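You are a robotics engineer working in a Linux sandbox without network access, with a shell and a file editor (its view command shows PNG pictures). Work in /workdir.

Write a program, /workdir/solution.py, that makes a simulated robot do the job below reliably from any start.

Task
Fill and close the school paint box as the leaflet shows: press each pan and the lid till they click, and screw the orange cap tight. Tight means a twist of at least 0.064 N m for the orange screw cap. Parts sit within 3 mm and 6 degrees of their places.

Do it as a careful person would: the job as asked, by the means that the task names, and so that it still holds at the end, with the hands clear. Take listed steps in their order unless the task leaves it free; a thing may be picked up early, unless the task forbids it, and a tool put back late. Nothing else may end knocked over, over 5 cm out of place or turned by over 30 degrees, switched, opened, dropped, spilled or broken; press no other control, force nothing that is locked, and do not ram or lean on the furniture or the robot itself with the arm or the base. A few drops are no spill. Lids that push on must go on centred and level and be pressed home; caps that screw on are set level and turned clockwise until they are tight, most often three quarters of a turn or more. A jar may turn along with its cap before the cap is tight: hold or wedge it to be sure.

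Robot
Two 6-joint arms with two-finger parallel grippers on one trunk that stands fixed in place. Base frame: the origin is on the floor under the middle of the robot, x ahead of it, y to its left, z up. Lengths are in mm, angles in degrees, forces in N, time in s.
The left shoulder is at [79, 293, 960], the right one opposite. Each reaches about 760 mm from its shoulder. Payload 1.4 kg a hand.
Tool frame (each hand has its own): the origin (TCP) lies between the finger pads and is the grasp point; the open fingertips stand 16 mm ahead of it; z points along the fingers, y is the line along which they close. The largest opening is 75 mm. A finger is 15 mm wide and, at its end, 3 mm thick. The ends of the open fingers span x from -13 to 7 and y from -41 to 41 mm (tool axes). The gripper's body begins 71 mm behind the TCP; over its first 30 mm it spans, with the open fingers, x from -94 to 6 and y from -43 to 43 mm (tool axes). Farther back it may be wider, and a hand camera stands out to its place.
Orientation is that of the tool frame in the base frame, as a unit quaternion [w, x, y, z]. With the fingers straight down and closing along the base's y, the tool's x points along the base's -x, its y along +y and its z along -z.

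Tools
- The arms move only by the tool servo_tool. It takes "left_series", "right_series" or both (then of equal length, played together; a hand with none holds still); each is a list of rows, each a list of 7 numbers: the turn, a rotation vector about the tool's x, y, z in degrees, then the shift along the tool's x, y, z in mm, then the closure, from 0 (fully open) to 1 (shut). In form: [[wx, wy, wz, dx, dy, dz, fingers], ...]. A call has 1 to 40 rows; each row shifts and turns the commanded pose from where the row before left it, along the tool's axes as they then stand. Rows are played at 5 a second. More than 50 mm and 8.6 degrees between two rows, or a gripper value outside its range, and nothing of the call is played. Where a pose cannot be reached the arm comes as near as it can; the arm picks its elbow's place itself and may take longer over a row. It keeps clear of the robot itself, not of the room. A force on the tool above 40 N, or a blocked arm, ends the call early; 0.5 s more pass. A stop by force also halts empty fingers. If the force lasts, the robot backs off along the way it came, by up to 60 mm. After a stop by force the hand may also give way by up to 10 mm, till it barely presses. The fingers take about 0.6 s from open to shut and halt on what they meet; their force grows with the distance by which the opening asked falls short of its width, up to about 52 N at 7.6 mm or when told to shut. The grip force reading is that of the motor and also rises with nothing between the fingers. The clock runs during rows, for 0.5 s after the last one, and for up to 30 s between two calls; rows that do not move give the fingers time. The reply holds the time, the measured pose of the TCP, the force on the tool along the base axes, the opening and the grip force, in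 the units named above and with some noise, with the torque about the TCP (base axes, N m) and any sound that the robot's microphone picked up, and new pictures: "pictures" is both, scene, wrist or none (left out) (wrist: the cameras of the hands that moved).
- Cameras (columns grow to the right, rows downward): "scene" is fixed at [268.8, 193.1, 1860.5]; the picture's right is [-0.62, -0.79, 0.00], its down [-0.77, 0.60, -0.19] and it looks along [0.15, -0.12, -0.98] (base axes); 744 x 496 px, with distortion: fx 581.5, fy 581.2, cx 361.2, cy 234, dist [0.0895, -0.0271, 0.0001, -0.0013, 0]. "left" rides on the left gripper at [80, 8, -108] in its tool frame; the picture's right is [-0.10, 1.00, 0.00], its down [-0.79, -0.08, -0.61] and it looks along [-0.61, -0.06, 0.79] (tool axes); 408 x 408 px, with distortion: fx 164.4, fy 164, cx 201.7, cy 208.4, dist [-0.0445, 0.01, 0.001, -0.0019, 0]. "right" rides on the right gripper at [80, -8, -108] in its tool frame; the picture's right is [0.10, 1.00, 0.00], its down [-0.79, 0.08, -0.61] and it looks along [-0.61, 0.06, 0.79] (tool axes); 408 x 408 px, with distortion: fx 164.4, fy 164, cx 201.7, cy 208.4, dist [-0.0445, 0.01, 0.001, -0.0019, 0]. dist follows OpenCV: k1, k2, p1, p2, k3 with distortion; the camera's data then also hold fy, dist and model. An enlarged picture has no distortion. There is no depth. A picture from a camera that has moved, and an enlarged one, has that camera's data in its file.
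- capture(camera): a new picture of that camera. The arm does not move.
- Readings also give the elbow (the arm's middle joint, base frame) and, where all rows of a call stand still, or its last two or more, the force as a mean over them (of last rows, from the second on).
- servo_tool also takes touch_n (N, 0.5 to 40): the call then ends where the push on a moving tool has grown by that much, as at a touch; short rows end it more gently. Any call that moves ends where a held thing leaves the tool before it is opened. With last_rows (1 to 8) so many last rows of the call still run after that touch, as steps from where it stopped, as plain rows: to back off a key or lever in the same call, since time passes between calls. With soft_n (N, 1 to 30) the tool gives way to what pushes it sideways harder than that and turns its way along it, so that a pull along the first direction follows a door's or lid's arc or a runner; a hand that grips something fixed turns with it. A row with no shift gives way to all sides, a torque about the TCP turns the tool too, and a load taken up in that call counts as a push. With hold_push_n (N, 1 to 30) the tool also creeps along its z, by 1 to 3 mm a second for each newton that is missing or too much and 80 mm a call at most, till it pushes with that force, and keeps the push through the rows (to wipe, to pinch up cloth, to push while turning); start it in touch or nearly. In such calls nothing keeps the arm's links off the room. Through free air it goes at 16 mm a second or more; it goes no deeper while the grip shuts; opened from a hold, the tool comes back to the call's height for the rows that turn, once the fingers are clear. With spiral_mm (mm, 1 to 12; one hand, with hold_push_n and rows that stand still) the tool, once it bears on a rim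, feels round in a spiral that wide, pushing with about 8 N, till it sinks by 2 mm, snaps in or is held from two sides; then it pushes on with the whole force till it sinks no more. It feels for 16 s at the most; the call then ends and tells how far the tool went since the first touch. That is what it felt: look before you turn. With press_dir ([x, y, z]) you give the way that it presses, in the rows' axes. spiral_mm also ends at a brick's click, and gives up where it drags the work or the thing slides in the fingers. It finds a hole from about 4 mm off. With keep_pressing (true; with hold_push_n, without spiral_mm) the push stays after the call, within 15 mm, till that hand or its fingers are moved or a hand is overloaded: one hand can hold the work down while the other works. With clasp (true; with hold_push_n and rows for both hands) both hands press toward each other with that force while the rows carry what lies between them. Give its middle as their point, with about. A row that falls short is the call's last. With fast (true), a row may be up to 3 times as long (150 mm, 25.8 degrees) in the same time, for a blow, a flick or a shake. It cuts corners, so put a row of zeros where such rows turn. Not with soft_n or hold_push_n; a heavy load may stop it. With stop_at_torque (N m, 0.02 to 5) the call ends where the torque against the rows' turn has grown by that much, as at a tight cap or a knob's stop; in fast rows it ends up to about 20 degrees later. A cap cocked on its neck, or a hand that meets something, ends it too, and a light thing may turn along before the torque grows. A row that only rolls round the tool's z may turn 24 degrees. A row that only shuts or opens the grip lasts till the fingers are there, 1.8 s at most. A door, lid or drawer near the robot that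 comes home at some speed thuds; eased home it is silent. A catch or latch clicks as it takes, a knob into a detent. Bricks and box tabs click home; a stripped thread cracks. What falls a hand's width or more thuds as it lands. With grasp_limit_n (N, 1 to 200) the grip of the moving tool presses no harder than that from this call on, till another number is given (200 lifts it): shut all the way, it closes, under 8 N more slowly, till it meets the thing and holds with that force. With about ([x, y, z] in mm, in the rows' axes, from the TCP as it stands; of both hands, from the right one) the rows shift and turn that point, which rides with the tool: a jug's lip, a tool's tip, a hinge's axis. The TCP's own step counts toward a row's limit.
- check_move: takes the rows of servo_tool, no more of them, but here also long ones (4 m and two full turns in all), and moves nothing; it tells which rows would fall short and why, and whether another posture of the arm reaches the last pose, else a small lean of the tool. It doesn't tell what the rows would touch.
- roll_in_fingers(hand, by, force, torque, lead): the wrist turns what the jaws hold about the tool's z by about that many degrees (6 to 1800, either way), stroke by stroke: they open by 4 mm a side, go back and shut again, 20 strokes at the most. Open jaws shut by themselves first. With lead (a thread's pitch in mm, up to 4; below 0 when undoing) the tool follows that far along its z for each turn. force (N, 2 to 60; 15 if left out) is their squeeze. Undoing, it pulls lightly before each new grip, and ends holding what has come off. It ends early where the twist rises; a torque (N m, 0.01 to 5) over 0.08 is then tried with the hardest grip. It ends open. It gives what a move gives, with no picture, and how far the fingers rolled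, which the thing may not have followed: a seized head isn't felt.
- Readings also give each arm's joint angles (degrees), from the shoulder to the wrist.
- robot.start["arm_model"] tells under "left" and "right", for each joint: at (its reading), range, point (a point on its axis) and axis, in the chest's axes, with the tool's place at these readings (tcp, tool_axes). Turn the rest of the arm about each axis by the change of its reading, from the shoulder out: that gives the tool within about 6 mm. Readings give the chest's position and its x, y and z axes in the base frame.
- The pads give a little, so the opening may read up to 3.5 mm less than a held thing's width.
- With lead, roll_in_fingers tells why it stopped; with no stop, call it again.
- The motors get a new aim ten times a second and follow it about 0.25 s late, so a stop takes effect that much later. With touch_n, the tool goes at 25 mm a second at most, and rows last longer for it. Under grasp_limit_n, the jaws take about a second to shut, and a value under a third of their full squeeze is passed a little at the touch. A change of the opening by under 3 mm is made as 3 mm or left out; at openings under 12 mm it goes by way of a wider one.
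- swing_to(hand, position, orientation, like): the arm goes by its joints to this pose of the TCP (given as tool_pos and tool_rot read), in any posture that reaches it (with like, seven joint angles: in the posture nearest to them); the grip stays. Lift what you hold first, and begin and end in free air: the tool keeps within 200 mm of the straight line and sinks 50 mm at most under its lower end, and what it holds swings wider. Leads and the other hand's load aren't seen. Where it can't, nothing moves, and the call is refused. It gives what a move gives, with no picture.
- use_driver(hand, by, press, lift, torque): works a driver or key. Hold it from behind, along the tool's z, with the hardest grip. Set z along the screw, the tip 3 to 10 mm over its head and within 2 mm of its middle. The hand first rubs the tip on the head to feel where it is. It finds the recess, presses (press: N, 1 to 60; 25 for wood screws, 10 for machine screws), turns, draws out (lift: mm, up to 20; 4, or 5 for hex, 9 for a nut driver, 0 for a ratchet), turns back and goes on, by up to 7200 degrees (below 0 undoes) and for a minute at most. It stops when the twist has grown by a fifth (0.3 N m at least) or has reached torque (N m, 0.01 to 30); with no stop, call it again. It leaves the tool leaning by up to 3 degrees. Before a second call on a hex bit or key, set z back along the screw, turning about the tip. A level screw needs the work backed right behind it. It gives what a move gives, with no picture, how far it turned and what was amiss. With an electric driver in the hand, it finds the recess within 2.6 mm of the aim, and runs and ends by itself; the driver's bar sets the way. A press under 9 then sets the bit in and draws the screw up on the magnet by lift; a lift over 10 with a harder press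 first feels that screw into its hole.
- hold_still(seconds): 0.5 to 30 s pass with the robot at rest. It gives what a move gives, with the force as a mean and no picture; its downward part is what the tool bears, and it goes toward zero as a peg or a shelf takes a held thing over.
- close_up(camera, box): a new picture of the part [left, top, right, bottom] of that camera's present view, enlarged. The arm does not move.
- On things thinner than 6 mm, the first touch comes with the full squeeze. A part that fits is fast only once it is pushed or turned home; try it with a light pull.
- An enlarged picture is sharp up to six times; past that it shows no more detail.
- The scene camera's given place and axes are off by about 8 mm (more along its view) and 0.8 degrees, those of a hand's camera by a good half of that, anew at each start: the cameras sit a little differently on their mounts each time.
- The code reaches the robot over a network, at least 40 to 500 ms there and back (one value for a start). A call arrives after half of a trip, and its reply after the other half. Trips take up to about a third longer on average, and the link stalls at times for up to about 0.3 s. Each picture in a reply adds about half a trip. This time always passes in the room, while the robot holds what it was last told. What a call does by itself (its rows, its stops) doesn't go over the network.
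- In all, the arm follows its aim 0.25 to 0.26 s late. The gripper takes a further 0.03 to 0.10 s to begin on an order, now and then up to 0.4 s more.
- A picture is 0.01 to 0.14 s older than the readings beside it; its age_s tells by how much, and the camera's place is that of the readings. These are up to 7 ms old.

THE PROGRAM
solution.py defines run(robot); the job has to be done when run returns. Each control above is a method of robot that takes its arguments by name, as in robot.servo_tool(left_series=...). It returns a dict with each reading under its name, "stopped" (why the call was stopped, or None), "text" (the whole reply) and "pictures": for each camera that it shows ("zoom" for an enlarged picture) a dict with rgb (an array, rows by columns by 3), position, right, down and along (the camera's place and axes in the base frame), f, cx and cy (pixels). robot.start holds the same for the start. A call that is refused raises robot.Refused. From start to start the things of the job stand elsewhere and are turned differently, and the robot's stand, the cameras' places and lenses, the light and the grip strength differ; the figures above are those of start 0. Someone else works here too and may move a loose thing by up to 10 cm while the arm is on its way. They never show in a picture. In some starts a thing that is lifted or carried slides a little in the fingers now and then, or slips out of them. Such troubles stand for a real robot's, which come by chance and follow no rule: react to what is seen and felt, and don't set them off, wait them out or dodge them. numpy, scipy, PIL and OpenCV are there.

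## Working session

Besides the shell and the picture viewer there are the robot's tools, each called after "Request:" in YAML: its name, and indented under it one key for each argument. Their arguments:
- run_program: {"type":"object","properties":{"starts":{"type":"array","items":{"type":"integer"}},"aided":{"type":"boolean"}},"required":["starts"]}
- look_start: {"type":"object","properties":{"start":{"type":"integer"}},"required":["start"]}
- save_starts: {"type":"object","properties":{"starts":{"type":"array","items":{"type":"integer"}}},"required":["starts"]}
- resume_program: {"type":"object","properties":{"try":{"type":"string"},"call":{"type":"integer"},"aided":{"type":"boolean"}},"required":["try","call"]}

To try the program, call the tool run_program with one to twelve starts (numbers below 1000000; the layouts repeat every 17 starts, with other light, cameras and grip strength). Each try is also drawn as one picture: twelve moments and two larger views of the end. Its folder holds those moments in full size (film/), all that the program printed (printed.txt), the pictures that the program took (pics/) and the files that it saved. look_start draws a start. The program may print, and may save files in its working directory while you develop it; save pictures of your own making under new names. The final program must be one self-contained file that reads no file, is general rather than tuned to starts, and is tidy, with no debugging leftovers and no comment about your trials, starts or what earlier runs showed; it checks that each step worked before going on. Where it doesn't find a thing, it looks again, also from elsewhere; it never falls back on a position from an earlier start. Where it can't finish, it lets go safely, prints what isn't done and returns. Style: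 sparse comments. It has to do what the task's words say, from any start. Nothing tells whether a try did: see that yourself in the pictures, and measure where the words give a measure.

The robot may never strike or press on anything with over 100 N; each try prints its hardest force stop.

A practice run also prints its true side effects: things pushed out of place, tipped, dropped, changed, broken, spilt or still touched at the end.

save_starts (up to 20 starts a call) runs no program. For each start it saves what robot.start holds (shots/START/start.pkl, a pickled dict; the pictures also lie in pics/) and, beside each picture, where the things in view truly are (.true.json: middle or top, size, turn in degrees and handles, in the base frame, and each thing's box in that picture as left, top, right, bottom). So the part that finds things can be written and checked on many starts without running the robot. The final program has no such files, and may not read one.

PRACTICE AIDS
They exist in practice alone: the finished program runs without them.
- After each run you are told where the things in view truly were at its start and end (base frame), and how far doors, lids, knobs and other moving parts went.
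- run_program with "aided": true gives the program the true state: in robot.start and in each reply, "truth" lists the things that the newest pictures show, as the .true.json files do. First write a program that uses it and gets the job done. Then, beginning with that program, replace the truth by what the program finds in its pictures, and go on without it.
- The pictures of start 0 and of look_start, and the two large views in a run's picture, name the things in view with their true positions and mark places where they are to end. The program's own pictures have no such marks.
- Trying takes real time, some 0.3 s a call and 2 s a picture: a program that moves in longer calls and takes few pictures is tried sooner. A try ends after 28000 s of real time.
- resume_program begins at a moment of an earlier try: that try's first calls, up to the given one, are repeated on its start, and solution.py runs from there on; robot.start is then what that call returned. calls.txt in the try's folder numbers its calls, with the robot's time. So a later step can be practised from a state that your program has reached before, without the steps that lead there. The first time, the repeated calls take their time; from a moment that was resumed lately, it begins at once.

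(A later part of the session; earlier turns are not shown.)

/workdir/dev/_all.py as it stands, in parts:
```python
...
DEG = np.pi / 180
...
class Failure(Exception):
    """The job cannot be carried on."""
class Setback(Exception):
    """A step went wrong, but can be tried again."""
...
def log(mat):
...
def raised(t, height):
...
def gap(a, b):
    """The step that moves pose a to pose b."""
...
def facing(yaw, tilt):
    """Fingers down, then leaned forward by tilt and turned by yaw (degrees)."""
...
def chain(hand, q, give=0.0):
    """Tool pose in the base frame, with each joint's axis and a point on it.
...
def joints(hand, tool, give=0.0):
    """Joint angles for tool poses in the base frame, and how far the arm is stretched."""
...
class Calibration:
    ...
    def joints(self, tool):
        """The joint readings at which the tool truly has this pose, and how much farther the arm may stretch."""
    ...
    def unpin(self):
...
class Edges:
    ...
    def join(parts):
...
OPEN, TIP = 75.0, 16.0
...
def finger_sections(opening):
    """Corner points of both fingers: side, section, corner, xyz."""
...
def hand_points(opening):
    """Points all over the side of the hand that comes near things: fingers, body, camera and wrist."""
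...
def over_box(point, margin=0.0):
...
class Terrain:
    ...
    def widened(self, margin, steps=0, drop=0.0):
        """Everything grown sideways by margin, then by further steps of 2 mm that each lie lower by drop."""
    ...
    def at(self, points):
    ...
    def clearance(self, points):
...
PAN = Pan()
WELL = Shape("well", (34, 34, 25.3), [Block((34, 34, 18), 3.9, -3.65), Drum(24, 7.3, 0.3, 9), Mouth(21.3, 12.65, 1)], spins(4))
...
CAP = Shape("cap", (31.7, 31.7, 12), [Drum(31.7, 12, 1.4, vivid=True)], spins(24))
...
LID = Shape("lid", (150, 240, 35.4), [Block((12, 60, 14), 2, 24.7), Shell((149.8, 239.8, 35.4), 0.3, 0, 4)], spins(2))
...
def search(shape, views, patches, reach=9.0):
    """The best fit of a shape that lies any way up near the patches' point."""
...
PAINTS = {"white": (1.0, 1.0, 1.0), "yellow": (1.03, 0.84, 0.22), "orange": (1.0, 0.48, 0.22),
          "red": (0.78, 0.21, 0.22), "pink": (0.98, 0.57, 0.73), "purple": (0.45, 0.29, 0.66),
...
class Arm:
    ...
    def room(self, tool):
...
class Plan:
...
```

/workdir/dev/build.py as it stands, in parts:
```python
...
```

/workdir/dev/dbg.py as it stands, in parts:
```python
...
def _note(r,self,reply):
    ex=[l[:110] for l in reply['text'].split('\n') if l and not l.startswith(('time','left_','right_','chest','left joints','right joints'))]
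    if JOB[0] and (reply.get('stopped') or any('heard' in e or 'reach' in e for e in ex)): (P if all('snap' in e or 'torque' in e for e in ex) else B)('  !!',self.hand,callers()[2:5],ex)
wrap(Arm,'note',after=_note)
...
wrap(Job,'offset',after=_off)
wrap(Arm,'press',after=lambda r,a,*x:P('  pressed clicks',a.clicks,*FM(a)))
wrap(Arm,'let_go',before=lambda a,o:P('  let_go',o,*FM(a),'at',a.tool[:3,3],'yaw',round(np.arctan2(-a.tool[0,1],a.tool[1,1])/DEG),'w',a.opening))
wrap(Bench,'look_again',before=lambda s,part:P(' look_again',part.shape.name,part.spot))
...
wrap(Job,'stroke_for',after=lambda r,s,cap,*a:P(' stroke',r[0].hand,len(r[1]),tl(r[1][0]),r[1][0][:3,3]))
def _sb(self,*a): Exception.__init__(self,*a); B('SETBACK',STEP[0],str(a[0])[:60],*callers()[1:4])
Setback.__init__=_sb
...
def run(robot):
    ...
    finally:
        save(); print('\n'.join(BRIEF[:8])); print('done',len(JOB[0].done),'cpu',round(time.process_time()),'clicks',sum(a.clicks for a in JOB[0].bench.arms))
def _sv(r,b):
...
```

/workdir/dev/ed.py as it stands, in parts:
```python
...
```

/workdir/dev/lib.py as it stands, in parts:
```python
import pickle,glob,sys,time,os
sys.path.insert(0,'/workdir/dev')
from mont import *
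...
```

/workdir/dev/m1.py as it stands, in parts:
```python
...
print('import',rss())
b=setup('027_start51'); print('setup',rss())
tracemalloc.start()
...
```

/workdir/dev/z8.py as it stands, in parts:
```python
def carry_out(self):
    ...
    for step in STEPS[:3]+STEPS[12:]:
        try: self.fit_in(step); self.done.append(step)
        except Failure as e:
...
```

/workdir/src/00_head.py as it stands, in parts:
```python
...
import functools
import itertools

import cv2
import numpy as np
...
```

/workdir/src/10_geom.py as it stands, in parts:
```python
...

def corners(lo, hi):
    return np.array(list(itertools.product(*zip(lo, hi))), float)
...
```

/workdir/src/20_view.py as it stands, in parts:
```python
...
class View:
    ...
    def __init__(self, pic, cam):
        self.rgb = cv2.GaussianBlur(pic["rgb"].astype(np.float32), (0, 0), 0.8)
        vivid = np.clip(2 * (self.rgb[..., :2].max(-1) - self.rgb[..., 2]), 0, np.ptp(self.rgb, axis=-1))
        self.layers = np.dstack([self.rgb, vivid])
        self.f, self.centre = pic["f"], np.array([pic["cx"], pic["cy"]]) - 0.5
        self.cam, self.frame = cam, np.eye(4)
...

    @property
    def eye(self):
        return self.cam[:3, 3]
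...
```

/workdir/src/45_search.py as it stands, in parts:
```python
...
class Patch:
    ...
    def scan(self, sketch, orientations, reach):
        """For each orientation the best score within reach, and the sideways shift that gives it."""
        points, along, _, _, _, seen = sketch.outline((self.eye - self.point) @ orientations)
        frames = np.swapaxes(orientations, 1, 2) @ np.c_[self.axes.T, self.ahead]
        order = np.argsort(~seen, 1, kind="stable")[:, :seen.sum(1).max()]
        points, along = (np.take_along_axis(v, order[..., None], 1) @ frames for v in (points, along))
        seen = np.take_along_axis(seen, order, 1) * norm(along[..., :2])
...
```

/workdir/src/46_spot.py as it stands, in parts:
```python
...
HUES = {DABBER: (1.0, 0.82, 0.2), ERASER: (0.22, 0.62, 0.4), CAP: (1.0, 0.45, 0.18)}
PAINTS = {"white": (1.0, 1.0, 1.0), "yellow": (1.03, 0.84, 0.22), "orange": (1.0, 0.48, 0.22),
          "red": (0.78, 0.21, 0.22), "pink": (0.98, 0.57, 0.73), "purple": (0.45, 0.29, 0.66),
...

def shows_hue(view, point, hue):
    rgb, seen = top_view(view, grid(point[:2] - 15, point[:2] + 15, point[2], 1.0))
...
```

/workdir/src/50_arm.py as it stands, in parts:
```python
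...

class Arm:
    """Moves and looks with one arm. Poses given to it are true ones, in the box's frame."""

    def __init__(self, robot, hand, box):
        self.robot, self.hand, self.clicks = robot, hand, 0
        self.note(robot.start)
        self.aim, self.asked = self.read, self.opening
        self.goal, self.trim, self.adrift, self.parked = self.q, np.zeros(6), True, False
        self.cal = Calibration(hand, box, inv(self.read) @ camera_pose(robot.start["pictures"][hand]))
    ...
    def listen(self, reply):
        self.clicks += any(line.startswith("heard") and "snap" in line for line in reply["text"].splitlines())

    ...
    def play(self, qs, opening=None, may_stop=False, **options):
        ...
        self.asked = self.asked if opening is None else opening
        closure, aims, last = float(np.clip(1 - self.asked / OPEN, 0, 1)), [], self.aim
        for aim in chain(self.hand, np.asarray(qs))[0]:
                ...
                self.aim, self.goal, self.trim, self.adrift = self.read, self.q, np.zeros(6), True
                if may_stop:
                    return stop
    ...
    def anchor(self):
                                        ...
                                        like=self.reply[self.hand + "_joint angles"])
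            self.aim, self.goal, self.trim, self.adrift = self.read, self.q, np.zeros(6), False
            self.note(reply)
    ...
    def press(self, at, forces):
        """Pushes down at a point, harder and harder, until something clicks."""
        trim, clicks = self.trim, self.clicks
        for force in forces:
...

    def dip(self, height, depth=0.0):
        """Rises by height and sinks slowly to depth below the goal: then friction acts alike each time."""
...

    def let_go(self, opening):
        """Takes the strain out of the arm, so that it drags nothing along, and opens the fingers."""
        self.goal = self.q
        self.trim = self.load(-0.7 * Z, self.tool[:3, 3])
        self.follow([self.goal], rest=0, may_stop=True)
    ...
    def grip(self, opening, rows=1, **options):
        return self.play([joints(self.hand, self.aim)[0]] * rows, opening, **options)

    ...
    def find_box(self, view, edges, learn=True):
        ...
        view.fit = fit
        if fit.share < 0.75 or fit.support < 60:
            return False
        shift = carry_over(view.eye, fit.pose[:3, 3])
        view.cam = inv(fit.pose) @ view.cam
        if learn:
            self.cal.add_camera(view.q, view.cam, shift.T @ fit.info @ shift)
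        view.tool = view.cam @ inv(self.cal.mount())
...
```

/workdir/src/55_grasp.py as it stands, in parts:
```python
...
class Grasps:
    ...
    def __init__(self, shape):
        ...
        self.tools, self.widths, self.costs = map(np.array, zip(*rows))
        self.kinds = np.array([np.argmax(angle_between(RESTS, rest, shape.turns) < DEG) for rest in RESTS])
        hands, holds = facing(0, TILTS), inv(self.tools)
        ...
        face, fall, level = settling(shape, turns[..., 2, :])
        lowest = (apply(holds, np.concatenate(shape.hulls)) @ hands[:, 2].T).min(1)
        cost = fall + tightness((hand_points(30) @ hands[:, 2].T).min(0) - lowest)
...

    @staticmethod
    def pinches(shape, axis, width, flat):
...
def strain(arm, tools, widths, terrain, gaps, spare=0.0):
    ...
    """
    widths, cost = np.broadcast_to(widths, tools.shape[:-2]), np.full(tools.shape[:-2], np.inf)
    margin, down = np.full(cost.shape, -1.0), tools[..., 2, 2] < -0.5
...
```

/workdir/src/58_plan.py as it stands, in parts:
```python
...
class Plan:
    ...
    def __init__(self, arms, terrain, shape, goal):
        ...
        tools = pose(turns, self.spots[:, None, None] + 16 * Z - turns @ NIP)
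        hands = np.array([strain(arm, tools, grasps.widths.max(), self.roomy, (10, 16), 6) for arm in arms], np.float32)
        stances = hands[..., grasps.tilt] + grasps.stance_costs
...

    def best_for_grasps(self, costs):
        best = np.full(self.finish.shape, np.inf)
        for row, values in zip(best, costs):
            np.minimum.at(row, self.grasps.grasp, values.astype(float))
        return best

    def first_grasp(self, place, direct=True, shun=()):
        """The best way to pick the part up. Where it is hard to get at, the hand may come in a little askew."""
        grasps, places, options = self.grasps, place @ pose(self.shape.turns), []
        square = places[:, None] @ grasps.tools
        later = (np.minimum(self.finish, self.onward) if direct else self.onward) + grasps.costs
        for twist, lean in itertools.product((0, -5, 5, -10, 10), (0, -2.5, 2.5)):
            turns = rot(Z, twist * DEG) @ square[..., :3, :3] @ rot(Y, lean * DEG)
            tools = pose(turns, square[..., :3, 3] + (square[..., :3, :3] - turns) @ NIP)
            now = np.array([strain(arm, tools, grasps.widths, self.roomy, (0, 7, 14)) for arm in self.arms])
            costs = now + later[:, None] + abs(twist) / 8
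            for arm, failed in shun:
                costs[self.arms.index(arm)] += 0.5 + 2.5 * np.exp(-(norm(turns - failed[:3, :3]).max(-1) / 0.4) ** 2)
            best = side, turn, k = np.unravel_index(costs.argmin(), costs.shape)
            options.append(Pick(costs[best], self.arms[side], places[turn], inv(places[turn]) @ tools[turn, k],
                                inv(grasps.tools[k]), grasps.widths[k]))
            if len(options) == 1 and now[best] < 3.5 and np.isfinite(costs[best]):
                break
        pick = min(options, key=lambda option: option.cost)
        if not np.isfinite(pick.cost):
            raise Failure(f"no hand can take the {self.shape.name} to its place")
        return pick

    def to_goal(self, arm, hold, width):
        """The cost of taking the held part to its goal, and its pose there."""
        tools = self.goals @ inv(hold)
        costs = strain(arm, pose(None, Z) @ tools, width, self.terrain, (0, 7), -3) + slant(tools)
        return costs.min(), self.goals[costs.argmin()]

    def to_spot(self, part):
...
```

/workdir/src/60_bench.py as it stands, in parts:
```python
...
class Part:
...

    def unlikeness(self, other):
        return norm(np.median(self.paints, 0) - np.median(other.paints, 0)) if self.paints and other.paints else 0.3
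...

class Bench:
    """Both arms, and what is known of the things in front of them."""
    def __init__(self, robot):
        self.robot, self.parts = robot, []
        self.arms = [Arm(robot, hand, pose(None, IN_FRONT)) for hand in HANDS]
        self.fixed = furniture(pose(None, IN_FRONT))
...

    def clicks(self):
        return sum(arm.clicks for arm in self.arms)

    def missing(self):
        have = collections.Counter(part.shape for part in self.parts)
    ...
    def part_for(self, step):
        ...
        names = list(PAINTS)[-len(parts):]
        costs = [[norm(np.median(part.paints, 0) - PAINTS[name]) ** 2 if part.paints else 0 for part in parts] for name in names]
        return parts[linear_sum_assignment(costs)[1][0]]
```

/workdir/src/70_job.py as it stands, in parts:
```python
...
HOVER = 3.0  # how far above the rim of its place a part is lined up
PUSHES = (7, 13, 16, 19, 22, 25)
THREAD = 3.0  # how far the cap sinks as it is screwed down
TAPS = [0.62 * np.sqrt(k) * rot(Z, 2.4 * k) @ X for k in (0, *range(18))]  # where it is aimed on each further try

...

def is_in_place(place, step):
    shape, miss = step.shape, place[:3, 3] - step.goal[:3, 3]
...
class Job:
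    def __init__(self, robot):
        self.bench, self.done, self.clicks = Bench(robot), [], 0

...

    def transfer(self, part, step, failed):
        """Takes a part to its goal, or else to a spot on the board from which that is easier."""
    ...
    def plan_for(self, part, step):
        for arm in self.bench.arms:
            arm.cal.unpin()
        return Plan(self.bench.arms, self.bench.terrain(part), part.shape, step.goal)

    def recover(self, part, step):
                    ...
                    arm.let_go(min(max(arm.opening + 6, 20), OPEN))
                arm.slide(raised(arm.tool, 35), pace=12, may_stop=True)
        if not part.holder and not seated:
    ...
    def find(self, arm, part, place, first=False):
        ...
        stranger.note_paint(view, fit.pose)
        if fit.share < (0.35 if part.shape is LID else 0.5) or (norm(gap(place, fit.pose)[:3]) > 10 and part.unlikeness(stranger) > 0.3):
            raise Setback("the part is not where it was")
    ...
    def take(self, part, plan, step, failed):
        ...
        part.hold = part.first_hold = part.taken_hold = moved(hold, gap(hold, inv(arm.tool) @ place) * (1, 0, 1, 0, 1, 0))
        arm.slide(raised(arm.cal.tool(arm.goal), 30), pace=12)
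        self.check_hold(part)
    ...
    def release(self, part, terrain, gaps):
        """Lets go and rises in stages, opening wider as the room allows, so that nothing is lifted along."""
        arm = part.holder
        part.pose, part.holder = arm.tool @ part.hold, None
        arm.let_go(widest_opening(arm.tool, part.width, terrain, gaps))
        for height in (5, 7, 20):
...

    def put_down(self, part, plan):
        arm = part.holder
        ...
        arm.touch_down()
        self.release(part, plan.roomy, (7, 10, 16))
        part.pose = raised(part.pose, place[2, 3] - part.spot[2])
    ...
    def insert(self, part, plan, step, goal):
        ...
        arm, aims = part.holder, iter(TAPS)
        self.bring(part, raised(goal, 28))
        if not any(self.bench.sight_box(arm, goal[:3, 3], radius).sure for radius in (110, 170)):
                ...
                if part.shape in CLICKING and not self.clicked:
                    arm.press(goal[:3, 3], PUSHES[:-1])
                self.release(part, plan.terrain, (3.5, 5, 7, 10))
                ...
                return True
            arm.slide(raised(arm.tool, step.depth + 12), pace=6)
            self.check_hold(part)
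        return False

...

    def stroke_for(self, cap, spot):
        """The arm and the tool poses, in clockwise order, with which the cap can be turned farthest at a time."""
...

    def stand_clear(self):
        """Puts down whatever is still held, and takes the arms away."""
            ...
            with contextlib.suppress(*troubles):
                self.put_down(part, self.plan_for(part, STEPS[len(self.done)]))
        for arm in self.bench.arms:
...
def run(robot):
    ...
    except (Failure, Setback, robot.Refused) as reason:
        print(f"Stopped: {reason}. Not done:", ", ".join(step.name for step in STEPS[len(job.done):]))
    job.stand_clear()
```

```bash
cd /workdir && cp -r src src_027 && cat > /tmp/e1.py <<'E'
import sys; sys.path.insert(0,'/workdir/dev')
from ed import *
# memory
sub('src/10_geom.py','''def corners(lo, hi):''','''def batches(items, size):
    return [items[first:first + size] for first in range(0, len(items), size)]


def corners(lo, hi):''')
sub('src/20_view.py','''        vivid = np.clip(2 * (self.rgb[..., :2].max(-1) - self.rgb[..., 2]), 0, np.ptp(self.rgb, axis=-1))
        self.layers = np.dstack([self.rgb, vivid])
''','')
sub('src/20_view.py','''    @property
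    def eye(self):''','''    @functools.cached_property
    def layers(self):
        vivid = np.clip(2 * (self.rgb[..., :2].max(-1) - self.rgb[..., 2]), 0, np.ptp(self.rgb, axis=-1))
        return np.dstack([self.rgb, vivid])

    @property
    def eye(self):''')
sub('src/45_search.py','''        """For each orientation the best score within reach, and the sideways shift that gives it."""
''','''        """For each orientation the best score within reach, and the sideways shift that gives it."""
        return [np.concatenate(each) for each in zip(*(self.match(sketch, some, reach) for some in batches(orientations, 300)))]

    def match(self, sketch, orientations, reach):
''')
cut('src/55_grasp.py','''        lowest = (apply(holds''','''    @staticmethod''','''        hull = np.concatenate(shape.hulls)
        lowest = np.concatenate([(apply(some, hull) @ hands[:, 2].T).min(1) for some in batches(holds, 300)])
        cost = fall + tightness((hand_points(30) @ hands[:, 2].T).min(0) - lowest)
        self.grasp, self.tilt = pairs = np.nonzero(np.isfinite(cost))
        self.stance_costs, self.level = cost[pairs].astype(np.float32), level[pairs]
        faces, nearest = face[pairs], np.zeros(len(self.grasp), int)
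        for k in range(6):
            nearest[faces == k] = k + 6 * np.einsum("pij,rij->pr", turns[pairs][faces == k], RESTS[k::6]).argmax(1)
        self.rests = self.kinds[(nearest + 6 * YAWS[:, None] // 15) % len(RESTS)]

''')
sub('src/55_grasp.py','''for rest in RESTS])''','''for rest in RESTS], np.uint8)''')
cut('src/55_grasp.py','''    widths, cost = np.broadcast_to(widths''',None,'''    layout = tools.shape[:-2]
    tools, widths = tools.reshape(-1, 4, 4), np.broadcast_to(widths, layout).ravel()
    cost = np.full(len(tools), np.inf)
    for width in np.unique(widths):
        hands = [hand_points(min(width + extra, OPEN)) for extra in gaps]
        for some in batches(np.flatnonzero((widths == width) & (tools[:, 2, 2] < -0.5)), 500):
            margin = arm.room(tools[some])[1] - spare
            some, margin = some[margin > 0], margin[margin > 0]
            *needed, wished = (terrain.clearance(apply(tools[some], hand)) for hand in hands)
            cost[some] = (tightness(np.min(needed, 0)) + np.minimum(tightness(wished) / 2, 1.2) + 2 * np.exp(-margin / 5)
                          + 2 * (1 + tools[some, 2, 2]) + 4 * abs(tools[some, 2, 1]))
    return cost.reshape(layout)
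''')
cut('src/58_plan.py','''        hands = np.array([strain(arm, tools, grasps.widths.max()''','''    def best_for_grasps''','''        hands = np.stack([strain(arm, tools, grasps.widths.max(), self.roomy, (10, 16), 6) for arm in arms], 1).astype(np.float32)
        self.togo, level = np.full((len(self.spots), len(RESTS)), np.inf, np.float32), grasps.level
        for _ in range(4):
            put = np.full((len(arms), len(grasps.grasp)), np.inf)
            for hand, togo in zip(hands, self.togo):
                put = np.minimum(put, (hand[..., grasps.tilt] + togo[grasps.rests]).min(1))
            self.onward = self.best_for_grasps(put + grasps.stance_costs)
            held = (np.minimum(self.finish, self.onward) + grasps.costs + TRANSFER)[:, grasps.grasp] + grasps.stance_costs
            for hand, togo in zip(hands, self.togo):
                taken = (hand[..., grasps.tilt[level]] + held[:, None, level].astype(np.float32)).min(0)
                np.minimum.at(togo, grasps.rests[:, level].ravel(), taken.ravel())

''')
sub('src/58_plan.py','values.astype(float))','values)')
cut('src/58_plan.py','''    def first_grasp(''','''    def to_goal''','''    def first_grasp(self, place, direct=True, shun=()):
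        """The best way to pick the part up, with less room to spare if need be."""
        later = (np.minimum(self.finish, self.onward) if direct else self.onward) + self.grasps.costs
        for margin in (3, 1, 0):
            pick = self.pick(place, self.terrain.widened(margin), later, shun)
            if np.isfinite(pick.cost):
                return pick
        raise Failure(f"no hand can take the {self.shape.name} to its place")

    def pick(self, place, terrain, later, shun):
        """Where the part is hard to get at, the hand may come in a little askew. It shuns the grasps that failed."""
        grasps, places, options = self.grasps, place @ pose(self.shape.turns), []
        square = places[:, None] @ grasps.tools
        for twist, lean in itertools.product((0, -5, 5, -10, 10), (0, -2.5, 2.5)):
            turns = rot(Z, twist * DEG) @ square[..., :3, :3] @ rot(Y, lean * DEG)
            tools = pose(turns, square[..., :3, 3] + (square[..., :3, :3] - turns) @ NIP)
            now = np.array([strain(arm, tools, grasps.widths, terrain, (0, 7, 14)) for arm in self.arms])
            costs = now + later[:, None] + abs(twist) / 8
            for arm, failed in shun:
                costs[self.arms.index(arm)] += 0.5 + 2.5 * np.exp(-(norm(turns - failed[:3, :3]).max(-1) / 0.4) ** 2)
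            best = side, turn, k = np.unravel_index(costs.argmin(), costs.shape)
            options.append(Pick(costs[best], self.arms[side], places[turn], inv(places[turn]) @ tools[turn, k],
                                inv(grasps.tools[k]), grasps.widths[k]))
            if len(options) == 1 and now[best] < 3.5 and np.isfinite(costs[best]):
                break
        return min(options, key=lambda option: option.cost)

''')
E
python /tmp/e1.py && sed -i "s/setup('027_start51')/setup('027_start67')/" dev/m1.py && python dev/m1.py
```

```text
start (12, 12)
import (94, 94)
setup (100, 99)
ori pan cur 0 peak 1 (101, 101)
ori well cur 0 peak 1 (102, 101)
ori dabber cur 1 peak 1 (102, 102)
ori eraser cur 1 peak 2 (102, 103)
ori cap cur 1 peak 4 (106, 105)
log cur 32 peak 34 (151, 150)
views cur 8 peak 32 (155, 155)
identify cur 13 peak 18 (166, 166)
grasps black pan(2478, 17444) cur 4 peak 14 (161, 166)
 plan cur 12 peak 22 (172, 172)
 first cur 12 peak 20 (172, 172)
 spot cur 12 peak 18 (172, 172)
grasps water well(2476, 19562) cur 14 peak 25 (164, 173)
 plan cur 14 peak 33 (170, 182)
 first cur 14 peak 26 (176, 182)
 spot cur 14 peak 19 (176, 182)
grasps cap(790, 6762) cur 14 peak 18 (176, 182)
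 plan cur 14 peak 28 (177, 182)
 first cur 14 peak 30 (181, 182)
 spot cur 14 peak 20 (181, 182)
grasps brush(906, 10806) cur 15 peak 20 (181, 182)
 plan cur 15 peak 31 (169, 182)
 first cur 15 peak 31 (169, 182)
 spot cur 15 peak 15 (169, 182)
grasps eraser(3738, 28750) cur 16 peak 33 (173, 183)
 plan cur 16 peak 40 (176, 189)
 first cur 16 peak 30 (181, 189)
 spot cur 16 peak 22 (181, 189)
grasps dabber(4036, 32566) cur 18 peak 37 (181, 189)
 plan cur 18 peak 44 (184, 195)
 first cur 18 peak 32 (184, 195)
 spot cur 18 peak 25 (184, 195)
grasps lid(199, 2262) cur 19 peak 20 (184, 195)
 plan cur 18 peak 32 (175, 195)
 first cur 18 peak 24 (179, 195)
 spot cur 18 peak 19 (179, 195)
```

```bash
cd /workdir && cat > /tmp/e2.py <<'E'
import sys; sys.path.insert(0,'/workdir/dev')
from ed import *
A='src/50_arm.py'
sub(A,'''class Arm:
    """Moves and looks with one arm. Poses given to it are true ones, in the box's frame."""

    def __init__(self, robot, hand, box):
        self.robot, self.hand, self.clicks = robot, hand, 0
        self.note(robot.start)
        self.aim, self.asked = self.read, self.opening
''','''def rows_between(hand, a, b):
    """The fewest rows that lead straight from one joint command to another."""
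    for n in itertools.count(1):
        qs = np.linspace(a, b, n + 1)
        tools = chain(hand, qs)[0]
        steps = inv(tools[:-1]) @ tools[1:]
        shifts, turns = steps[:, :3, 3], log(steps) / DEG
        if norm(shifts).max() < 49 and norm(turns).max() < 8.5:
            return list(zip(qs[1:], np.c_[turns, shifts]))


class Arm:
    """Moves and looks with one arm. Poses given to it are true ones, in the box's frame.

    To the shared list clicks it adds 1 for each catch that it hears take, and -1 for each that lets go.
    """

    def __init__(self, robot, hand, box, clicks):
        self.robot, self.hand, self.clicks = robot, hand, clicks
        self.note(robot.start)
        self.aim, self.asked = self.q, self.opening
''')
cut(A,'''        self.clicks += any(''','''    @property''','''        heard = " ".join(line for line in reply["text"].splitlines() if line.startswith("heard"))
        self.clicks += [1 if sound == "snap" else -1 for sound, _ in itertools.groupby(re.findall("snap|pop", heard))]

    def clicked_since(self, count):
        return self.clicks[count:][-1:] == [1]

''')
sub('src/00_head.py','import itertools\n','import itertools\nimport re\n')
cut(A,'''        closure, aims, last =''','''                if may_stop:''','''        closure = float(np.clip(1 - self.asked / OPEN, 0, 1))
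        path = [row for a, b in zip([self.aim, *qs], qs) for row in rows_between(self.hand, a, b)]
        for part in batches(path, 40):
            rows = [[*step.round(5).tolist(), closure] for _, step in part]
            self.note(self.robot.servo_tool(**{self.hand + "_series": rows}, **options))
            self.aim = part[-1][0]
            stop = self.reply["stopped"] or ("out of reach" if "out of reach" in self.reply["text"] else None)
            if stop:
                self.aim, self.goal, self.trim, self.adrift = self.q, self.q, np.zeros(6), True
''')
sub(A,'''self.adrift = self.read, self.q, np.zeros(6), False''','''self.adrift = self.q, self.q, np.zeros(6), False''')
sub(A,'''[joints(self.hand, self.aim)[0]] * rows''','''[self.aim] * rows''')
cut(A,'''        trim, clicks = self.trim, self.clicks''','''    def dip(''','''        goal, trim, count = self.goal, self.trim, len(self.clicks)
        for force in forces:
            self.goal = goal
            self.trim = trim + self.load(-force * Z, at)
            self.follow([goal], rest=2, may_stop=True)
            if self.clicked_since(count):
                break
        self.goal, self.trim = self.q, np.zeros(6)

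''')
sub(A,'''    def let_go(self, opening):
        """Takes the strain out of the arm, so that it drags nothing along, and opens the fingers."""
        self.goal = self.q
        self.trim = self.load(-0.7 * Z, self.tool[:3, 3])''','''    def let_go(self, opening, push=0.7):
        """Takes all strain but a light push out of the arm, so that it drags nothing along, and opens the fingers."""
        self.goal = self.q
        self.trim = self.load(-push * Z, self.tool[:3, 3])''')
sub(A,'''        if fit.share < 0.75 or fit.support < 60:
            return False''','''        if fit.share < (0.5 if norm(fit.pose[:3, 3]) < 8 else 0.75) or fit.support < 60:
            return False''')
sub(A,'''        if learn:
''','''        if learn and fit.share > 0.7:
''')
B='src/60_bench.py'
sub(B,'''        self.robot, self.parts = robot, []
        self.arms = [Arm(robot, hand, pose(None, IN_FRONT)) for hand in HANDS]''','''        self.robot, self.parts, self.clicks = robot, [], []
        self.arms = [Arm(robot, hand, pose(None, IN_FRONT), self.clicks) for hand in HANDS]''')
sub(B,'''    def clicks(self):
        return sum(arm.clicks for arm in self.arms)

''','')
E
python /tmp/e2.py; cat > dev/t5.py <<'E'
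from lib import *
np.set_printoptions(precision=2,suppress=True)
def tint(c,w=0.2):
    c=np.asarray(c,float); return np.r_[c/c.sum(),w*np.log(c.mean())]
N=list(PAINTS); T=np.array([tint(PAINTS[n]) for n in N]); D=norm(T[:,None]-T)+9*np.eye(12)
print([(n,N[d.argmin()],round(d.min(),2)) for n,d in zip(N,D)])
import re
obs={n:[] for n in N}
for f in sorted(glob.glob('runs/02[5-7]*/trace.txt')):
    step=None;last={}
    for l in open(f):
        m=re.search(r'===== (\w+) pan',l)
        if '=====' in l: step=m and m.group(1)
        m=re.search(r'taken .* paint \[(.+)\]',l)
        if step and m: last[step]=np.array(m.group(1).split(),float)/100
    for n,c in last.items(): obs[n].append((f[5:-10],c))
for n in N:
    c=np.array([o[1] for o in obs[n]]); t=np.array([tint(x) for x in c]); d=norm(t-tint(PAINTS[n])); near=[N[norm(T-x).argmin()] for x in t]
    print(n,len(c),'median',np.median(c,0),'tint sd',t.std(0)*100,'dist med/max',np.median(d).round(3),d.max().round(3),[(obs[n][i][0],near[i],c[i]) for i in range(len(c)) if near[i]!=n])
E
python dev/t5.py
```

```text
[('white', 'grey', np.float64(0.11)), ('yellow', 'orange', np.float64(0.16)), ('orange', 'red', np.float64(0.15)), ('red', 'orange', np.float64(0.15)), ('pink', 'white', np.float64(0.14)), ('purple', 'grey', np.float64(0.17)), ('blue', 'purple', np.float64(0.18)), ('teal', 'blue', np.float64(0.18)), ('green', 'teal', np.float64(0.24)), ('brown', 'black', np.float64(0.18)), ('grey', 'white', np.float64(0.11)), ('black', 'brown', np.float64(0.18))]
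white 24 median [0.89 0.87 0.89] tint sd [0.38 0.21 0.48 1.87] dist med/max 0.027 0.064 [('025_start18', 'grey', array([0.75, 0.75, 0.74])), ('027_start58', 'grey', array([0.73, 0.72, 0.73]))]
yellow 24 median [0.9  0.73 0.2 ] tint sd [2.69 1.44 3.97 3.72] dist med/max 0.035 0.284 [('025_start2', 'black', array([0.3 , 0.27, 0.21]))]
orange 23 median [0.84 0.43 0.2 ] tint sd [7.47 4.64 3.19 2.76] dist med/max 0.049 0.462 [('025_start2', 'green', array([0.2 , 0.44, 0.22]))]
red 12 median [0.72 0.21 0.21] tint sd [3.38 1.63 1.77 1.97] dist med/max 0.037 0.125 []
pink 12 median [0.91 0.53 0.68] tint sd [1.   0.79 0.42 0.89] dist med/max 0.018 0.044 []
purple 12 median [0.43 0.26 0.59] tint sd [0.66 1.07 1.21 1.54] dist med/max 0.032 0.045 []
blue 11 median [0.19 0.32 0.67] tint sd [1.45 0.49 1.81 1.7 ] dist med/max 0.041 0.083 []
teal 11 median [0.14 0.53 0.57] tint sd [1.74 0.66 1.21 1.62] dist med/max 0.037 0.06 []
green 11 median [0.24 0.54 0.26] tint sd [6.61 6.92 0.83 4.09] dist med/max 0.043 0.343 [('027_start52', 'brown', array([0.24, 0.16, 0.14]))]
brown 10 median [0.41 0.28 0.21] tint sd [1.18 0.64 1.28 1.89] dist med/max 0.037 0.065 []
grey 9 median [0.52 0.53 0.57] tint sd [0.17 0.13 0.16 1.16] dist med/max 0.02 0.045 []
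black 9 median [0.22 0.22 0.24] tint sd [0.42 0.41 0.55 3.37] dist med/max 0.019 0.08 []
```

```bash
cd /workdir && cat > /tmp/e3.py <<'E'
import sys; sys.path.insert(0,'/workdir/dev')
from ed import *
S='src/46_spot.py'
cut(S,'PAINTS = {','def shows_hue','''PAINTS = {"white": (0.89, 0.88, 0.89), "yellow": (0.9, 0.73, 0.2), "orange": (0.86, 0.43, 0.2),
          "red": (0.72, 0.21, 0.21), "pink": (0.91, 0.53, 0.68), "purple": (0.43, 0.26, 0.59),
          "blue": (0.19, 0.32, 0.67), "teal": (0.14, 0.53, 0.57), "green": (0.24, 0.54, 0.26),
          "brown": (0.41, 0.28, 0.21), "grey": (0.52, 0.53, 0.57), "black": (0.22, 0.22, 0.24)}


def paint_distance(a, b):
    """How unlike two colours are. Brightness counts for little, as a shadow may lie on one of them."""
    a, b = np.maximum(a, 0.01), np.maximum(b, 0.01)
    return np.hypot(norm(a / a.sum() - b / b.sum()), 0.2 * np.log(a.sum() / b.sum()))


''')
B='src/60_bench.py'
cut(B,'    def unlikeness','class Bench','''    @property
    def paint(self):
        return np.median(self.paints, 0)

    def unlikeness(self, other):
        return paint_distance(self.paint, other.paint) if self.paints and other.paints else 0.1

    def note_paint(self, view, place):
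        paint = paint_seen(view, place) if self.shape is PAN and place[2, 2] > 0.7 else None
        if paint is not None:
            self.paints.append(paint)


''')
sub(B,'''norm(np.median(part.paints, 0) - PAINTS[name]) ** 2''','''paint_distance(part.paint, PAINTS[name]) ** 2''')
J='src/70_job.py'
sub(J,'part.unlikeness(stranger) > 0.3','part.unlikeness(stranger) > 0.1')
sub(J,'''PUSHES = (7, 13, 16, 19, 22, 25)
THREAD = 3.0  # how far the cap sinks as it is screwed down
''','''PUSHES = (7, 14, 20, 26)
THREAD = 3.0  # how far the cap sinks as it is screwed down
CAP_TIPS, CAP_OPENING = 25.0, 50.0  # the fingertips' height and the opening between two strokes on the cap
''')
sub(J,'''def is_in_place(''','''def lift_for(shape):
    """How far above its place a part is clear of all that is in the box."""
    return 52 if shape is LID else 29


def is_in_place(''')
cut(J,'''        self.bench, self.done, self.clicks =''','''    def transfer(''','''        self.bench, self.done, self.heard = Bench(robot), {}, 0

    @property
    def clicked(self):
        return self.bench.arms[0].clicked_since(self.heard)

    def carry_out(self):
        self.bench.start_up()
        self.bench.survey()
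        for step in STEPS:
            if step.shape is LID:
                self.review()
            self.fit_in(step)

    def review(self):
        """Makes sure that all parts have stayed in their places."""
        for step in STEPS[:-1]:
            part = self.done[step.name]
            if step.shape is PAN and sum(self.bench.clicks) < len(PAINTS):
                with contextlib.suppress(Setback):
                    self.poke(part, step)
            elif step.shape not in (PAN, WELL):
                arm = self.bench.nearest_arm(part.spot)
                self.bench.go_and_see(arm, part.spot, 230)
                if self.seat_seen(arm, part, part.pose).share < 0.8:
                    part.home = False
                    self.fit_in(step, self.done.pop(step.name))

    def fit_in(self, step, doubted=None):
        """Moves the step's part, one transfer at a time, until it is home."""
        bench, part, failed, pokes = self.bench, doubted, [], 0
        self.heard = len(bench.clicks)
        for _ in range(16):
            try:
                if doubted:
                    self.recover(part, step)
                part, doubted = part if self.clicked and part else bench.held() or bench.part_for(step), None
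                if self.clicked and step.shape in CLICKING and not part.holder:
                    part.pose, part.home = step.goal, True
                elif part.holder or pokes > 2 or not is_in_place(part.pose, step):
                    pokes = 0
                    self.transfer(part, step, failed)
                elif step.shape in CLICKING:
                    pokes += 1
                    self.poke(part, step)
                elif step.shape is CAP:
                    self.tighten(part, step)
                else:
                    part.pose, part.home = step.goal, True
                if part.home:
                    self.done[step.name] = part
                    return
            except Setback:
                doubted = part
        raise Failure(f"the {step.name} does not go in")

''')
sub(J,'''arm.slide(raised(arm.tool, 35), pace=12, may_stop=True)''','''arm.slide(raised(arm.tool, lift_for(part.shape) + 6), pace=12, may_stop=True)''')
sub(J,'''arm.slide(raised(arm.cal.tool(arm.goal), 30), pace=12)''','''arm.slide(raised(arm.cal.tool(arm.goal), lift_for(part.shape)), pace=12)''')
cut(J,'''        arm = part.holder
        part.pose, part.holder = arm.tool @ part.hold, None
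        arm.let_go(widest''','''    def put_down''','''        arm, terrain = part.holder, terrain.widened(2)
        part.pose, part.holder = arm.tool @ part.hold, None
        arm.let_go(widest_opening(arm.tool, part.width, terrain, gaps), 2.5 if self.clicked else 0.7)
        for height in (5, 7, 20):
            wedged = arm.opening > arm.asked + 1.5
            wider = widest_opening(arm.tool, part.width, terrain, gaps)
            arm.rise(height, opening=max(wider, arm.opening + 4 if wedged else arm.asked))

''')
sub(J,'''        self.release(part, plan.roomy, (7, 10, 16))''','''        self.release(part, plan.terrain, (7, 10, 16))''')
sub(J,'''        arm.cal.unpin()
        place = plan.to_spot(part)[1]
''','''        if over_box((arm.tool @ part.hold)[:3, 3], 30):
            arm.slide(raised(arm.tool, lift_for(part.shape) - 10), pace=12, may_stop=True)
        arm.cal.unpin()
        place = plan.to_spot(part)[1]
''')
sub(J,'self.bring(part, raised(goal, 28))','self.bring(part, raised(goal, lift_for(part.shape)))')
sub(J,'arm.press(goal[:3, 3], PUSHES[:-1])','arm.press(goal[:3, 3], PUSHES)')
cut(J,'''    def stroke_for(''','''    def stand_clear''','''    def stroke_for(self, cap, axis):
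        """The arm and the tool poses about the cap's axis, in clockwise order, that turn it best."""
        terrain, options = self.bench.terrain(cap).widened(1), []
        turns = facing(-np.arange(48)[:, None] * TURN_STEP, TILTS)
        tools = pose(turns, -turns @ NIP)
        tools[..., 2, 3] = CAP_TIPS - (turns[..., 2, :] @ finger_sections(0)[0, :3].reshape(-1, 3).T).min(-1)
        for arm in self.bench.arms:
            worst = costs = strain(arm, axis @ tools, 2 * CAP.half[0], terrain, (0, 12, 18), 4) + slant(tools) / 2
            for length in range(1, 19):
                worst = np.maximum(worst, np.roll(costs, -length, 0))
                first, tilt = np.unravel_index(worst.argmin(), worst.shape)
                options.append((worst.min() + 16 / length, arm, np.roll(tools[:, tilt], -first, 0)[:length + 1]))
        cost, arm, stroke = min(options, key=lambda option: option[0])
        if not np.isfinite(cost):
            raise Failure("no hand can turn the cap")
        return arm, stroke

    def tighten(self, cap, step):
        """Turns the cap stroke by stroke until it has sunk, has stopped the turn, and at once stops it again."""
        axis, halfway = pose(None, step.goal[:3, 3] * (1, 1, 0)), raised(step.goal, -THREAD / 2)
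        arm, stroke = self.stroke_for(cap, axis)
        self.bench.use(arm).travel(raised(axis, 25) @ stroke[0], self.bench.airspace(), opening=CAP_OPENING)
        stops, turned = 0, 0
        for _ in range(30):
            fit = self.seat_seen(arm, cap, halfway)
            if fit.share < 0.6:
                raise Setback("the cap is not on its neck")
            cap.pose, axis = pose(None, fit.pose[:3, 3]), pose(None, fit.pose[:3, 3] * (1, 1, 0))
            if stops > 1 and turned < 4 and cap.spot[2] < halfway[2, 3] + 0.3:
                arm.rise(20)
                cap.home = True
                return
            stopped, turned = self.turn_cap(arm, axis @ stroke, cap)
            stops = stops + 1 if stopped else 0
            arm.let_go(CAP_OPENING)
            arm.rise(14)
            arm.follow(arm.cal.joints(raised(axis, 14) @ stroke[:max(turned, 1)][::-1])[0])
        raise Failure("the cap does not get tight")

    def turn_cap(self, arm, stroke, cap):
        """One stroke with a light push. Returns whether the twist stopped it, and after how many of its poses."""
        for height in (12, 0):
            arm.slide(raised(stroke[0], height), pace=6)
            arm.settle(1.0)
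        self.bench.sight_box(arm, cap.spot, 75, False)
        arm.slide(stroke[0], pace=6)
        arm.settle()
        arm.grip(0, grasp_limit_n=20)
        if abs(arm.opening + 1.2 - 2 * CAP.half[0]) > 2:
            return False, 0
        start, commands = arm.tool, []
        for arm.goal in arm.cal.joints(stroke)[0]:
            commands.append(arm.goal + arm.trim + arm.load(-3 * Z, cap.spot))
        arm.play(commands[:1] * 2)
        stop = arm.play(commands[1:] + commands[-1:] * 2, may_stop=True, stop_at_torque=0.16)
        return "torque" in (stop or ""), round(-gap(start, arm.tool)[5] / (TURN_STEP * DEG))

''')
sub(J,'''STEPS[len(self.done)]))''','''self.left_to_do()[0]))''')
sub(J,'''    def stand_clear''','''    def left_to_do(self):
        return [step for step in STEPS if step.name not in self.done]

    def stand_clear''')
sub(J,'''for step in STEPS[len(job.done):]))''','''for step in job.left_to_do()))''')
D='dev/dbg.py'
sub(D,"P('  pressed clicks',a.clicks,*FM(a))","P('  pressed clicks',sum(a.clicks),*FM(a))")
sub(D,"before=lambda a,o:P(","before=lambda a,o,*x:P(")
sub(D,"sum(a.clicks for a in JOB[0].bench.arms))","sum(JOB[0].bench.clicks),'mem',__import__('resource').getrusage(0).ru_maxrss>>10)")
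sub(D,"def _sb(","wrap(Job,'turn_cap',after=lambda r,s,a,*x:P('  turned',r,a.opening,*FM(a)))\ndef _sb(")
sub(D,"all('snap' in e or 'torque' in e for e in ex)","all('snap' in e or 'torque' in e or 'stops so far' in e for e in ex)")
sub('dev/z8.py',"; self.done.append(step)","")
E
python /tmp/e3.py; python dev/z9.py; python dev/p4.py 027_start58 027_start62 027_start61 027_start67
```

```text
[-19.27  10.32  46.44]
[-19.32  10.35  35.43]
[-18.49  10.35  33.85] [ 0.  0. -0.  0.  0.  0.]
[-18.67  10.45   3.82] None -5.139179928077283
0.6410024166107178 5.243429094223316 False [np.True_, np.True_, np.True_, np.True_, np.True_, np.True_, np.True_]
027_start58 [513.  95.]: | whi r32:37>38(8) l22:15>G15(3) | yel r22:0>0(8) l32:15>G15(4) | ora l22:22>G22(5) | red l32:45>G45(9) | pin r22:45>G45(9) | pur r22:37>G38(7) | blu l22:30>G30(6) | tea r32:7>7(7) l32:0>G0(2) | gre r32:7>7(7) l32:7>G7(3) | bro r32:1>0(7) l32:7>G7(3) | gre r32:37>G38(6) | bla r22:31>G30(6) | wat r34:56>G30(8) | cap l32:41~5>53(14) r32:30>G30(2) | bru l9:0>G0(1) | era l40:14>G15(3) | dab l36:23>G22(3) | lid l12:28>G30(3)  n=24 t=13
027_start62 [569. 113.]: | whi r22:46>45(17) r22:22>45(10) l22:30>G30(5) | yel r32:0>0(10) l22:30>G30(6) | ora r22:0>0(10) l22:30>G30(6) | red r22:19>15(11) l22:38>G38(7) | pin r22:30>15(12) l22:38>G38(7) | pur r22:0>0(13) l22:38>G38(9) | blu r32:15>15(8) l22:15>G15(3) | tea r32:31>37(10) l22:22>G22(5) | gre l22:22>G22(5) | bro r32:22>15(10) l22:22>G22(5) | gre r22:45>G45(9) | bla r22:37>G38(7) | wat l34:45>G45(10) | cap r32:38>G38(4) | bru l9:7>G7(1) | era l40:31>G30(4) | dab l36:52>G38(7) | lid l60:30>G30(2)  n=28 t=12
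027_start61 [519. 147.]: | whi r22:1>0(7) l22:15>G15(3) | yel r22:15>8(7) l32:7>G7(3) | ora r32:44>38(9) l32:15>G15(3) | red l22:23>G22(5) | pin r22:15>8(8) l32:15>G15(4) | pur r22:22>15(9) l32:22>G22(4) | blu l22:8>G8(3) | tea r22:1>0(7) l32:0>G0(2) | gre l32:15>G15(3) | bro l22:29>G30(6) | gre r32:0>0(7) l32:7>G7(3) | bla l32:38>G38(6) | wat l34:30>G30(6) | cap l32:21>G22(2) | bru l9:7>G8(0) | era l18:32>G0(4) | dab l26:9>G22(3) | lid l60:35>G38(3)  n=25 t=10
027_start67 [476.  86.]: | whi r32:0>0(6) l32:0>G0(2) | yel r32:15>8(7) l32:0>G0(2) | ora l32:23>G23(4) | red l32:8>G7(3) | pin r22:1>0(7) l32:7>G7(3) | pur l32:15>G15(3) | blu r22:14>8(7) l32:0>G0(2) | tea r32:0>0(6) l32:0>G0(2) | gre r32:37>G38(9) | bro r32:30>G30(5) | gre r32:22>G23(5) | bla r32:22>G23(4) | wat l34:22>G22(5) | cap l32:22>G22(1) | bru l9:7>G8(0) | era l18:18>G0(2) | dab l26:27>G7(3) | lid l60:7>G7(0)  n=23 t=9
```

```bash
cd /workdir && cat > dev/p5.py <<'E'
from p3 import *
for run in sorted(glob.glob('runs/02[57]*/parts.pkl')):
    run=run.split('/')[1]
    try: b=setup(run)
    except Exception as e: continue
    j=Job.__new__(Job); j.bench=b
    for s in STEPS[:14]:
        p=b.part_for(s); p.pose,p.home=s.goal,True
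    axis=pose(None,s.goal[:3,3]*(1,1,0)); a,st=j.stroke_for(p,axis)
    out=f'{run} {b.arms[0].cal.box[:2,3].round()} {a.hand[0]} n={len(st)} tilt={tilt(st[0])} m={a.room(axis@st)[1].min():.0f} m14={a.room(raised(axis,14)@st)[1].min():.0f} m25={a.room(raised(axis,25)@st[0])[1]:.0f}'
    for s in STEPS[14:-1]:
        p=b.part_for(s); p.pose,p.home=s.goal,True
    s=STEPS[-1]; p=b.part_for(s); plan=Plan(b.arms,b.terrain(p),LID,s.goal); k=plan.first_grasp(p.pose); c,T=plan.to_goal(k.arm,k.hold,k.width)
    if np.isfinite(c): out+=f' | lid {k.arm.hand[0]} w{k.width:.0f} tilt {tilt(T@inv(k.hold))} m0 {k.arm.room(T@inv(k.hold))[1]:.0f} m52 {k.arm.room(raised(T,52)@inv(k.hold))[1]:.0f} take {k.arm.room(k.place@k.grasp)[1]:.0f} {k.arm.room(raised(k.place,52)@k.grasp)[1]:.0f}'
    print(out)
E
python dev/p5.py
```

```text
025_start17 [576.  84.] r n=11 tilt=45 m=18 m14=17 m25=15 | lid l w60 tilt 23 m0 13 m52 -0 take 10 -2
025_start18 [521. 152.] l n=14 tilt=30 m=14 m14=12 m25=10 | lid l w60 tilt 15 m0 29 m52 19 take 16 3
025_start2 [545.  33.] r n=10 tilt=45 m=14 m14=13 m25=11 | lid l w60 tilt 52 m0 49 m52 52 take 13 3
025_start21 [482.  -2.] r n=19 tilt=23 m=12 m14=10 m25=9 | lid l w12 tilt 15 m0 15 m52 1 take 24 11
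025_start22 [427.  95.] l n=19 tilt=15 m=19 m14=16 m25=15 | lid l w60 tilt 7 m0 29 m52 19 take 32 22
025_start24 [512.  81.] r n=13 tilt=38 m=17 m14=15 m25=18 | lid l w12 tilt 30 m0 19 m52 9 take 3 -9
025_start27 [519. 145.] l n=12 tilt=30 m=19 m14=17 m25=15 | lid l w60 tilt 38 m0 59 m52 56 take 27 17
025_start29 [572.  92.] l n=9 tilt=45 m=17 m14=16 m25=18 | lid l w60 tilt 38 m0 52 m52 48 take 12 2
025_start30 [544. -53.] r n=14 tilt=30 m=20 m14=17 m25=15 | lid l w60 tilt 38 m0 28 m52 16 take 60 57
025_start31 [587.  37.] r n=10 tilt=38 m=19 m14=17 m25=16 | lid l w60 tilt 30 m0 25 m52 12 take 51 45
025_start32 [429.  -8.] r n=19 tilt=8 m=19 m14=17 m25=15 | lid l w60 tilt 7 m0 16 m52 5 take 32 22
025_start37 [560. -15.] r n=13 tilt=38 m=18 m14=16 m25=14 | lid l w60 tilt 38 m0 13 m52 2 take 49 45
027_start51 [565.  82.] r n=11 tilt=45 m=20 m14=19 m25=17 | lid l w60 tilt 23 m0 14 m52 1 take 9 -3
027_start52 [516. 146.] l n=14 tilt=30 m=14 m14=11 m25=10 | lid l w60 tilt 15 m0 28 m52 18 take 14 2
027_start54 [572.  -5.] r n=14 tilt=38 m=13 m14=11 m25=15 | lid l w60 tilt 38 m0 12 m52 2 take 48 45
027_start55 [485. -12.] r n=19 tilt=23 m=13 m14=10 m25=9 | lid l w12 tilt 15 m0 16 m52 3 take 26 16
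027_start58 [513.  95.] r n=13 tilt=38 m=17 m14=15 m25=17 | lid l w12 tilt 30 m0 19 m52 9 take 4 -9
027_start61 [519. 147.] l n=12 tilt=30 m=18 m14=16 m25=15 | lid l w60 tilt 38 m0 59 m52 56 take 26 16
027_start62 [569. 113.] r n=10 tilt=45 m=13 m14=11 m25=17 | lid l w60 tilt 30 m0 26 m52 14 take 27 15
027_start63 [574.  98.] l n=9 tilt=45 m=17 m14=16 m25=19 | lid l w60 tilt 38 m0 51 m52 48 take 12 1
027_start64 [540. -61.] r n=14 tilt=30 m=18 m14=16 m25=14 | lid l w60 tilt 38 m0 28 m52 17 take 60 57
027_start65 [592.  23.] r n=11 tilt=38 m=13 m14=11 m25=17 | lid l w60 tilt 30 m0 28 m52 15 take 51 46
027_start66 [424.  -7.] r n=19 tilt=8 m=19 m14=17 m25=15 | lid l w60 tilt 7 m0 16 m52 5 take 31 21
027_start67 [476.  86.] l n=14 tilt=23 m=17 m14=14 m25=12 | lid l w60 tilt 7 m0 22 m52 12 take 24 14
```

```bash
cd /workdir && cat > /tmp/e4.py <<'E'
import sys; sys.path.insert(0,'/workdir/dev')
from ed import *
J='src/70_job.py'
cut(J,'def lift_for','def is_in_place','''def lift_for(shape, place):
    """How far a part has to be above a place to be clear of what stands around it."""
    return 52 if shape is LID and over_box(place[:3, 3]) else 29


''')
sub(J,'lift_for(part.shape) + 6','lift_for(part.shape, arm.tool) + 6')
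sub(J,'arm.goal), lift_for(part.shape))','arm.goal), lift_for(part.shape, place))')
sub(J,'raised(goal, lift_for(part.shape))','raised(goal, lift_for(part.shape, goal))')
sub(J,'''        if over_box((arm.tool @ part.hold)[:3, 3], 30):
            arm.slide(raised(arm.tool, lift_for(part.shape) - 10), pace=12, may_stop=True)
''','')
sub(J,'''            arm.slide(raised(arm.tool, step.depth + 12), pace=6)
            self.check_hold(part)
''','''            arm.slide(raised(arm.tool, lift_for(part.shape, goal) - 10), pace=6)
            self.check_hold(part)
''')
E
python /tmp/e4.py; sed -n '/def insert/,/def line_up/p' src/70_job.py; python dev/z9.py; python dev/build.py dev/dbg.py; python -m pyflakes solution.py 2>/dev/null | head
```

```text
    def insert(self, part, plan, step, goal):
        """Sets the held part into its place, presses it if it has to click, and lets go. Returns whether it went in."""
        arm, aims = part.holder, iter(TAPS)
        self.bring(part, raised(goal, lift_for(part.shape, goal)))
        if not any(self.bench.sight_box(arm, goal[:3, 3], radius).sure for radius in (110, 170)):
            return False
        for _ in range(3):
            if not np.isfinite(plan.to_goal(arm, part.hold, part.width)[0]):
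                break
            self.line_up(part, raised(goal, step.depth + HOVER))
            if self.feel_in(part, goal, step.depth, itertools.islice(aims, 6)):
                if part.shape in CLICKING and not self.clicked:
                    arm.press(goal[:3, 3], PUSHES)
                self.release(part, plan.terrain, (3.5, 5, 7, 10))
                part.pose = goal
                if part.shape not in CLICKING and self.seat_seen(arm, part, goal).share < 0.85:
                    raise Setback("the part may not be in its place")
                return True
            arm.slide(raised(arm.tool, lift_for(part.shape, goal) - 10), pace=6)
            self.check_hold(part)
        return False

    def line_up(self, part, place):
[-19.27  10.32  46.44]
[-19.32  10.35  35.43]
[-18.49  10.35  33.85] [ 0.  0. -0.  0.  0.  0.]
[-18.67  10.45   3.82] None -5.139179928077283
0.673403263092041 5.243429094223316 False [np.True_, np.True_, np.True_, np.True_, np.True_, np.True_, np.True_]
2355 lines
```

```bash
cd /workdir && python dev/build.py dev/dbg.py dev/z8.py
```

```text
2366 lines
```

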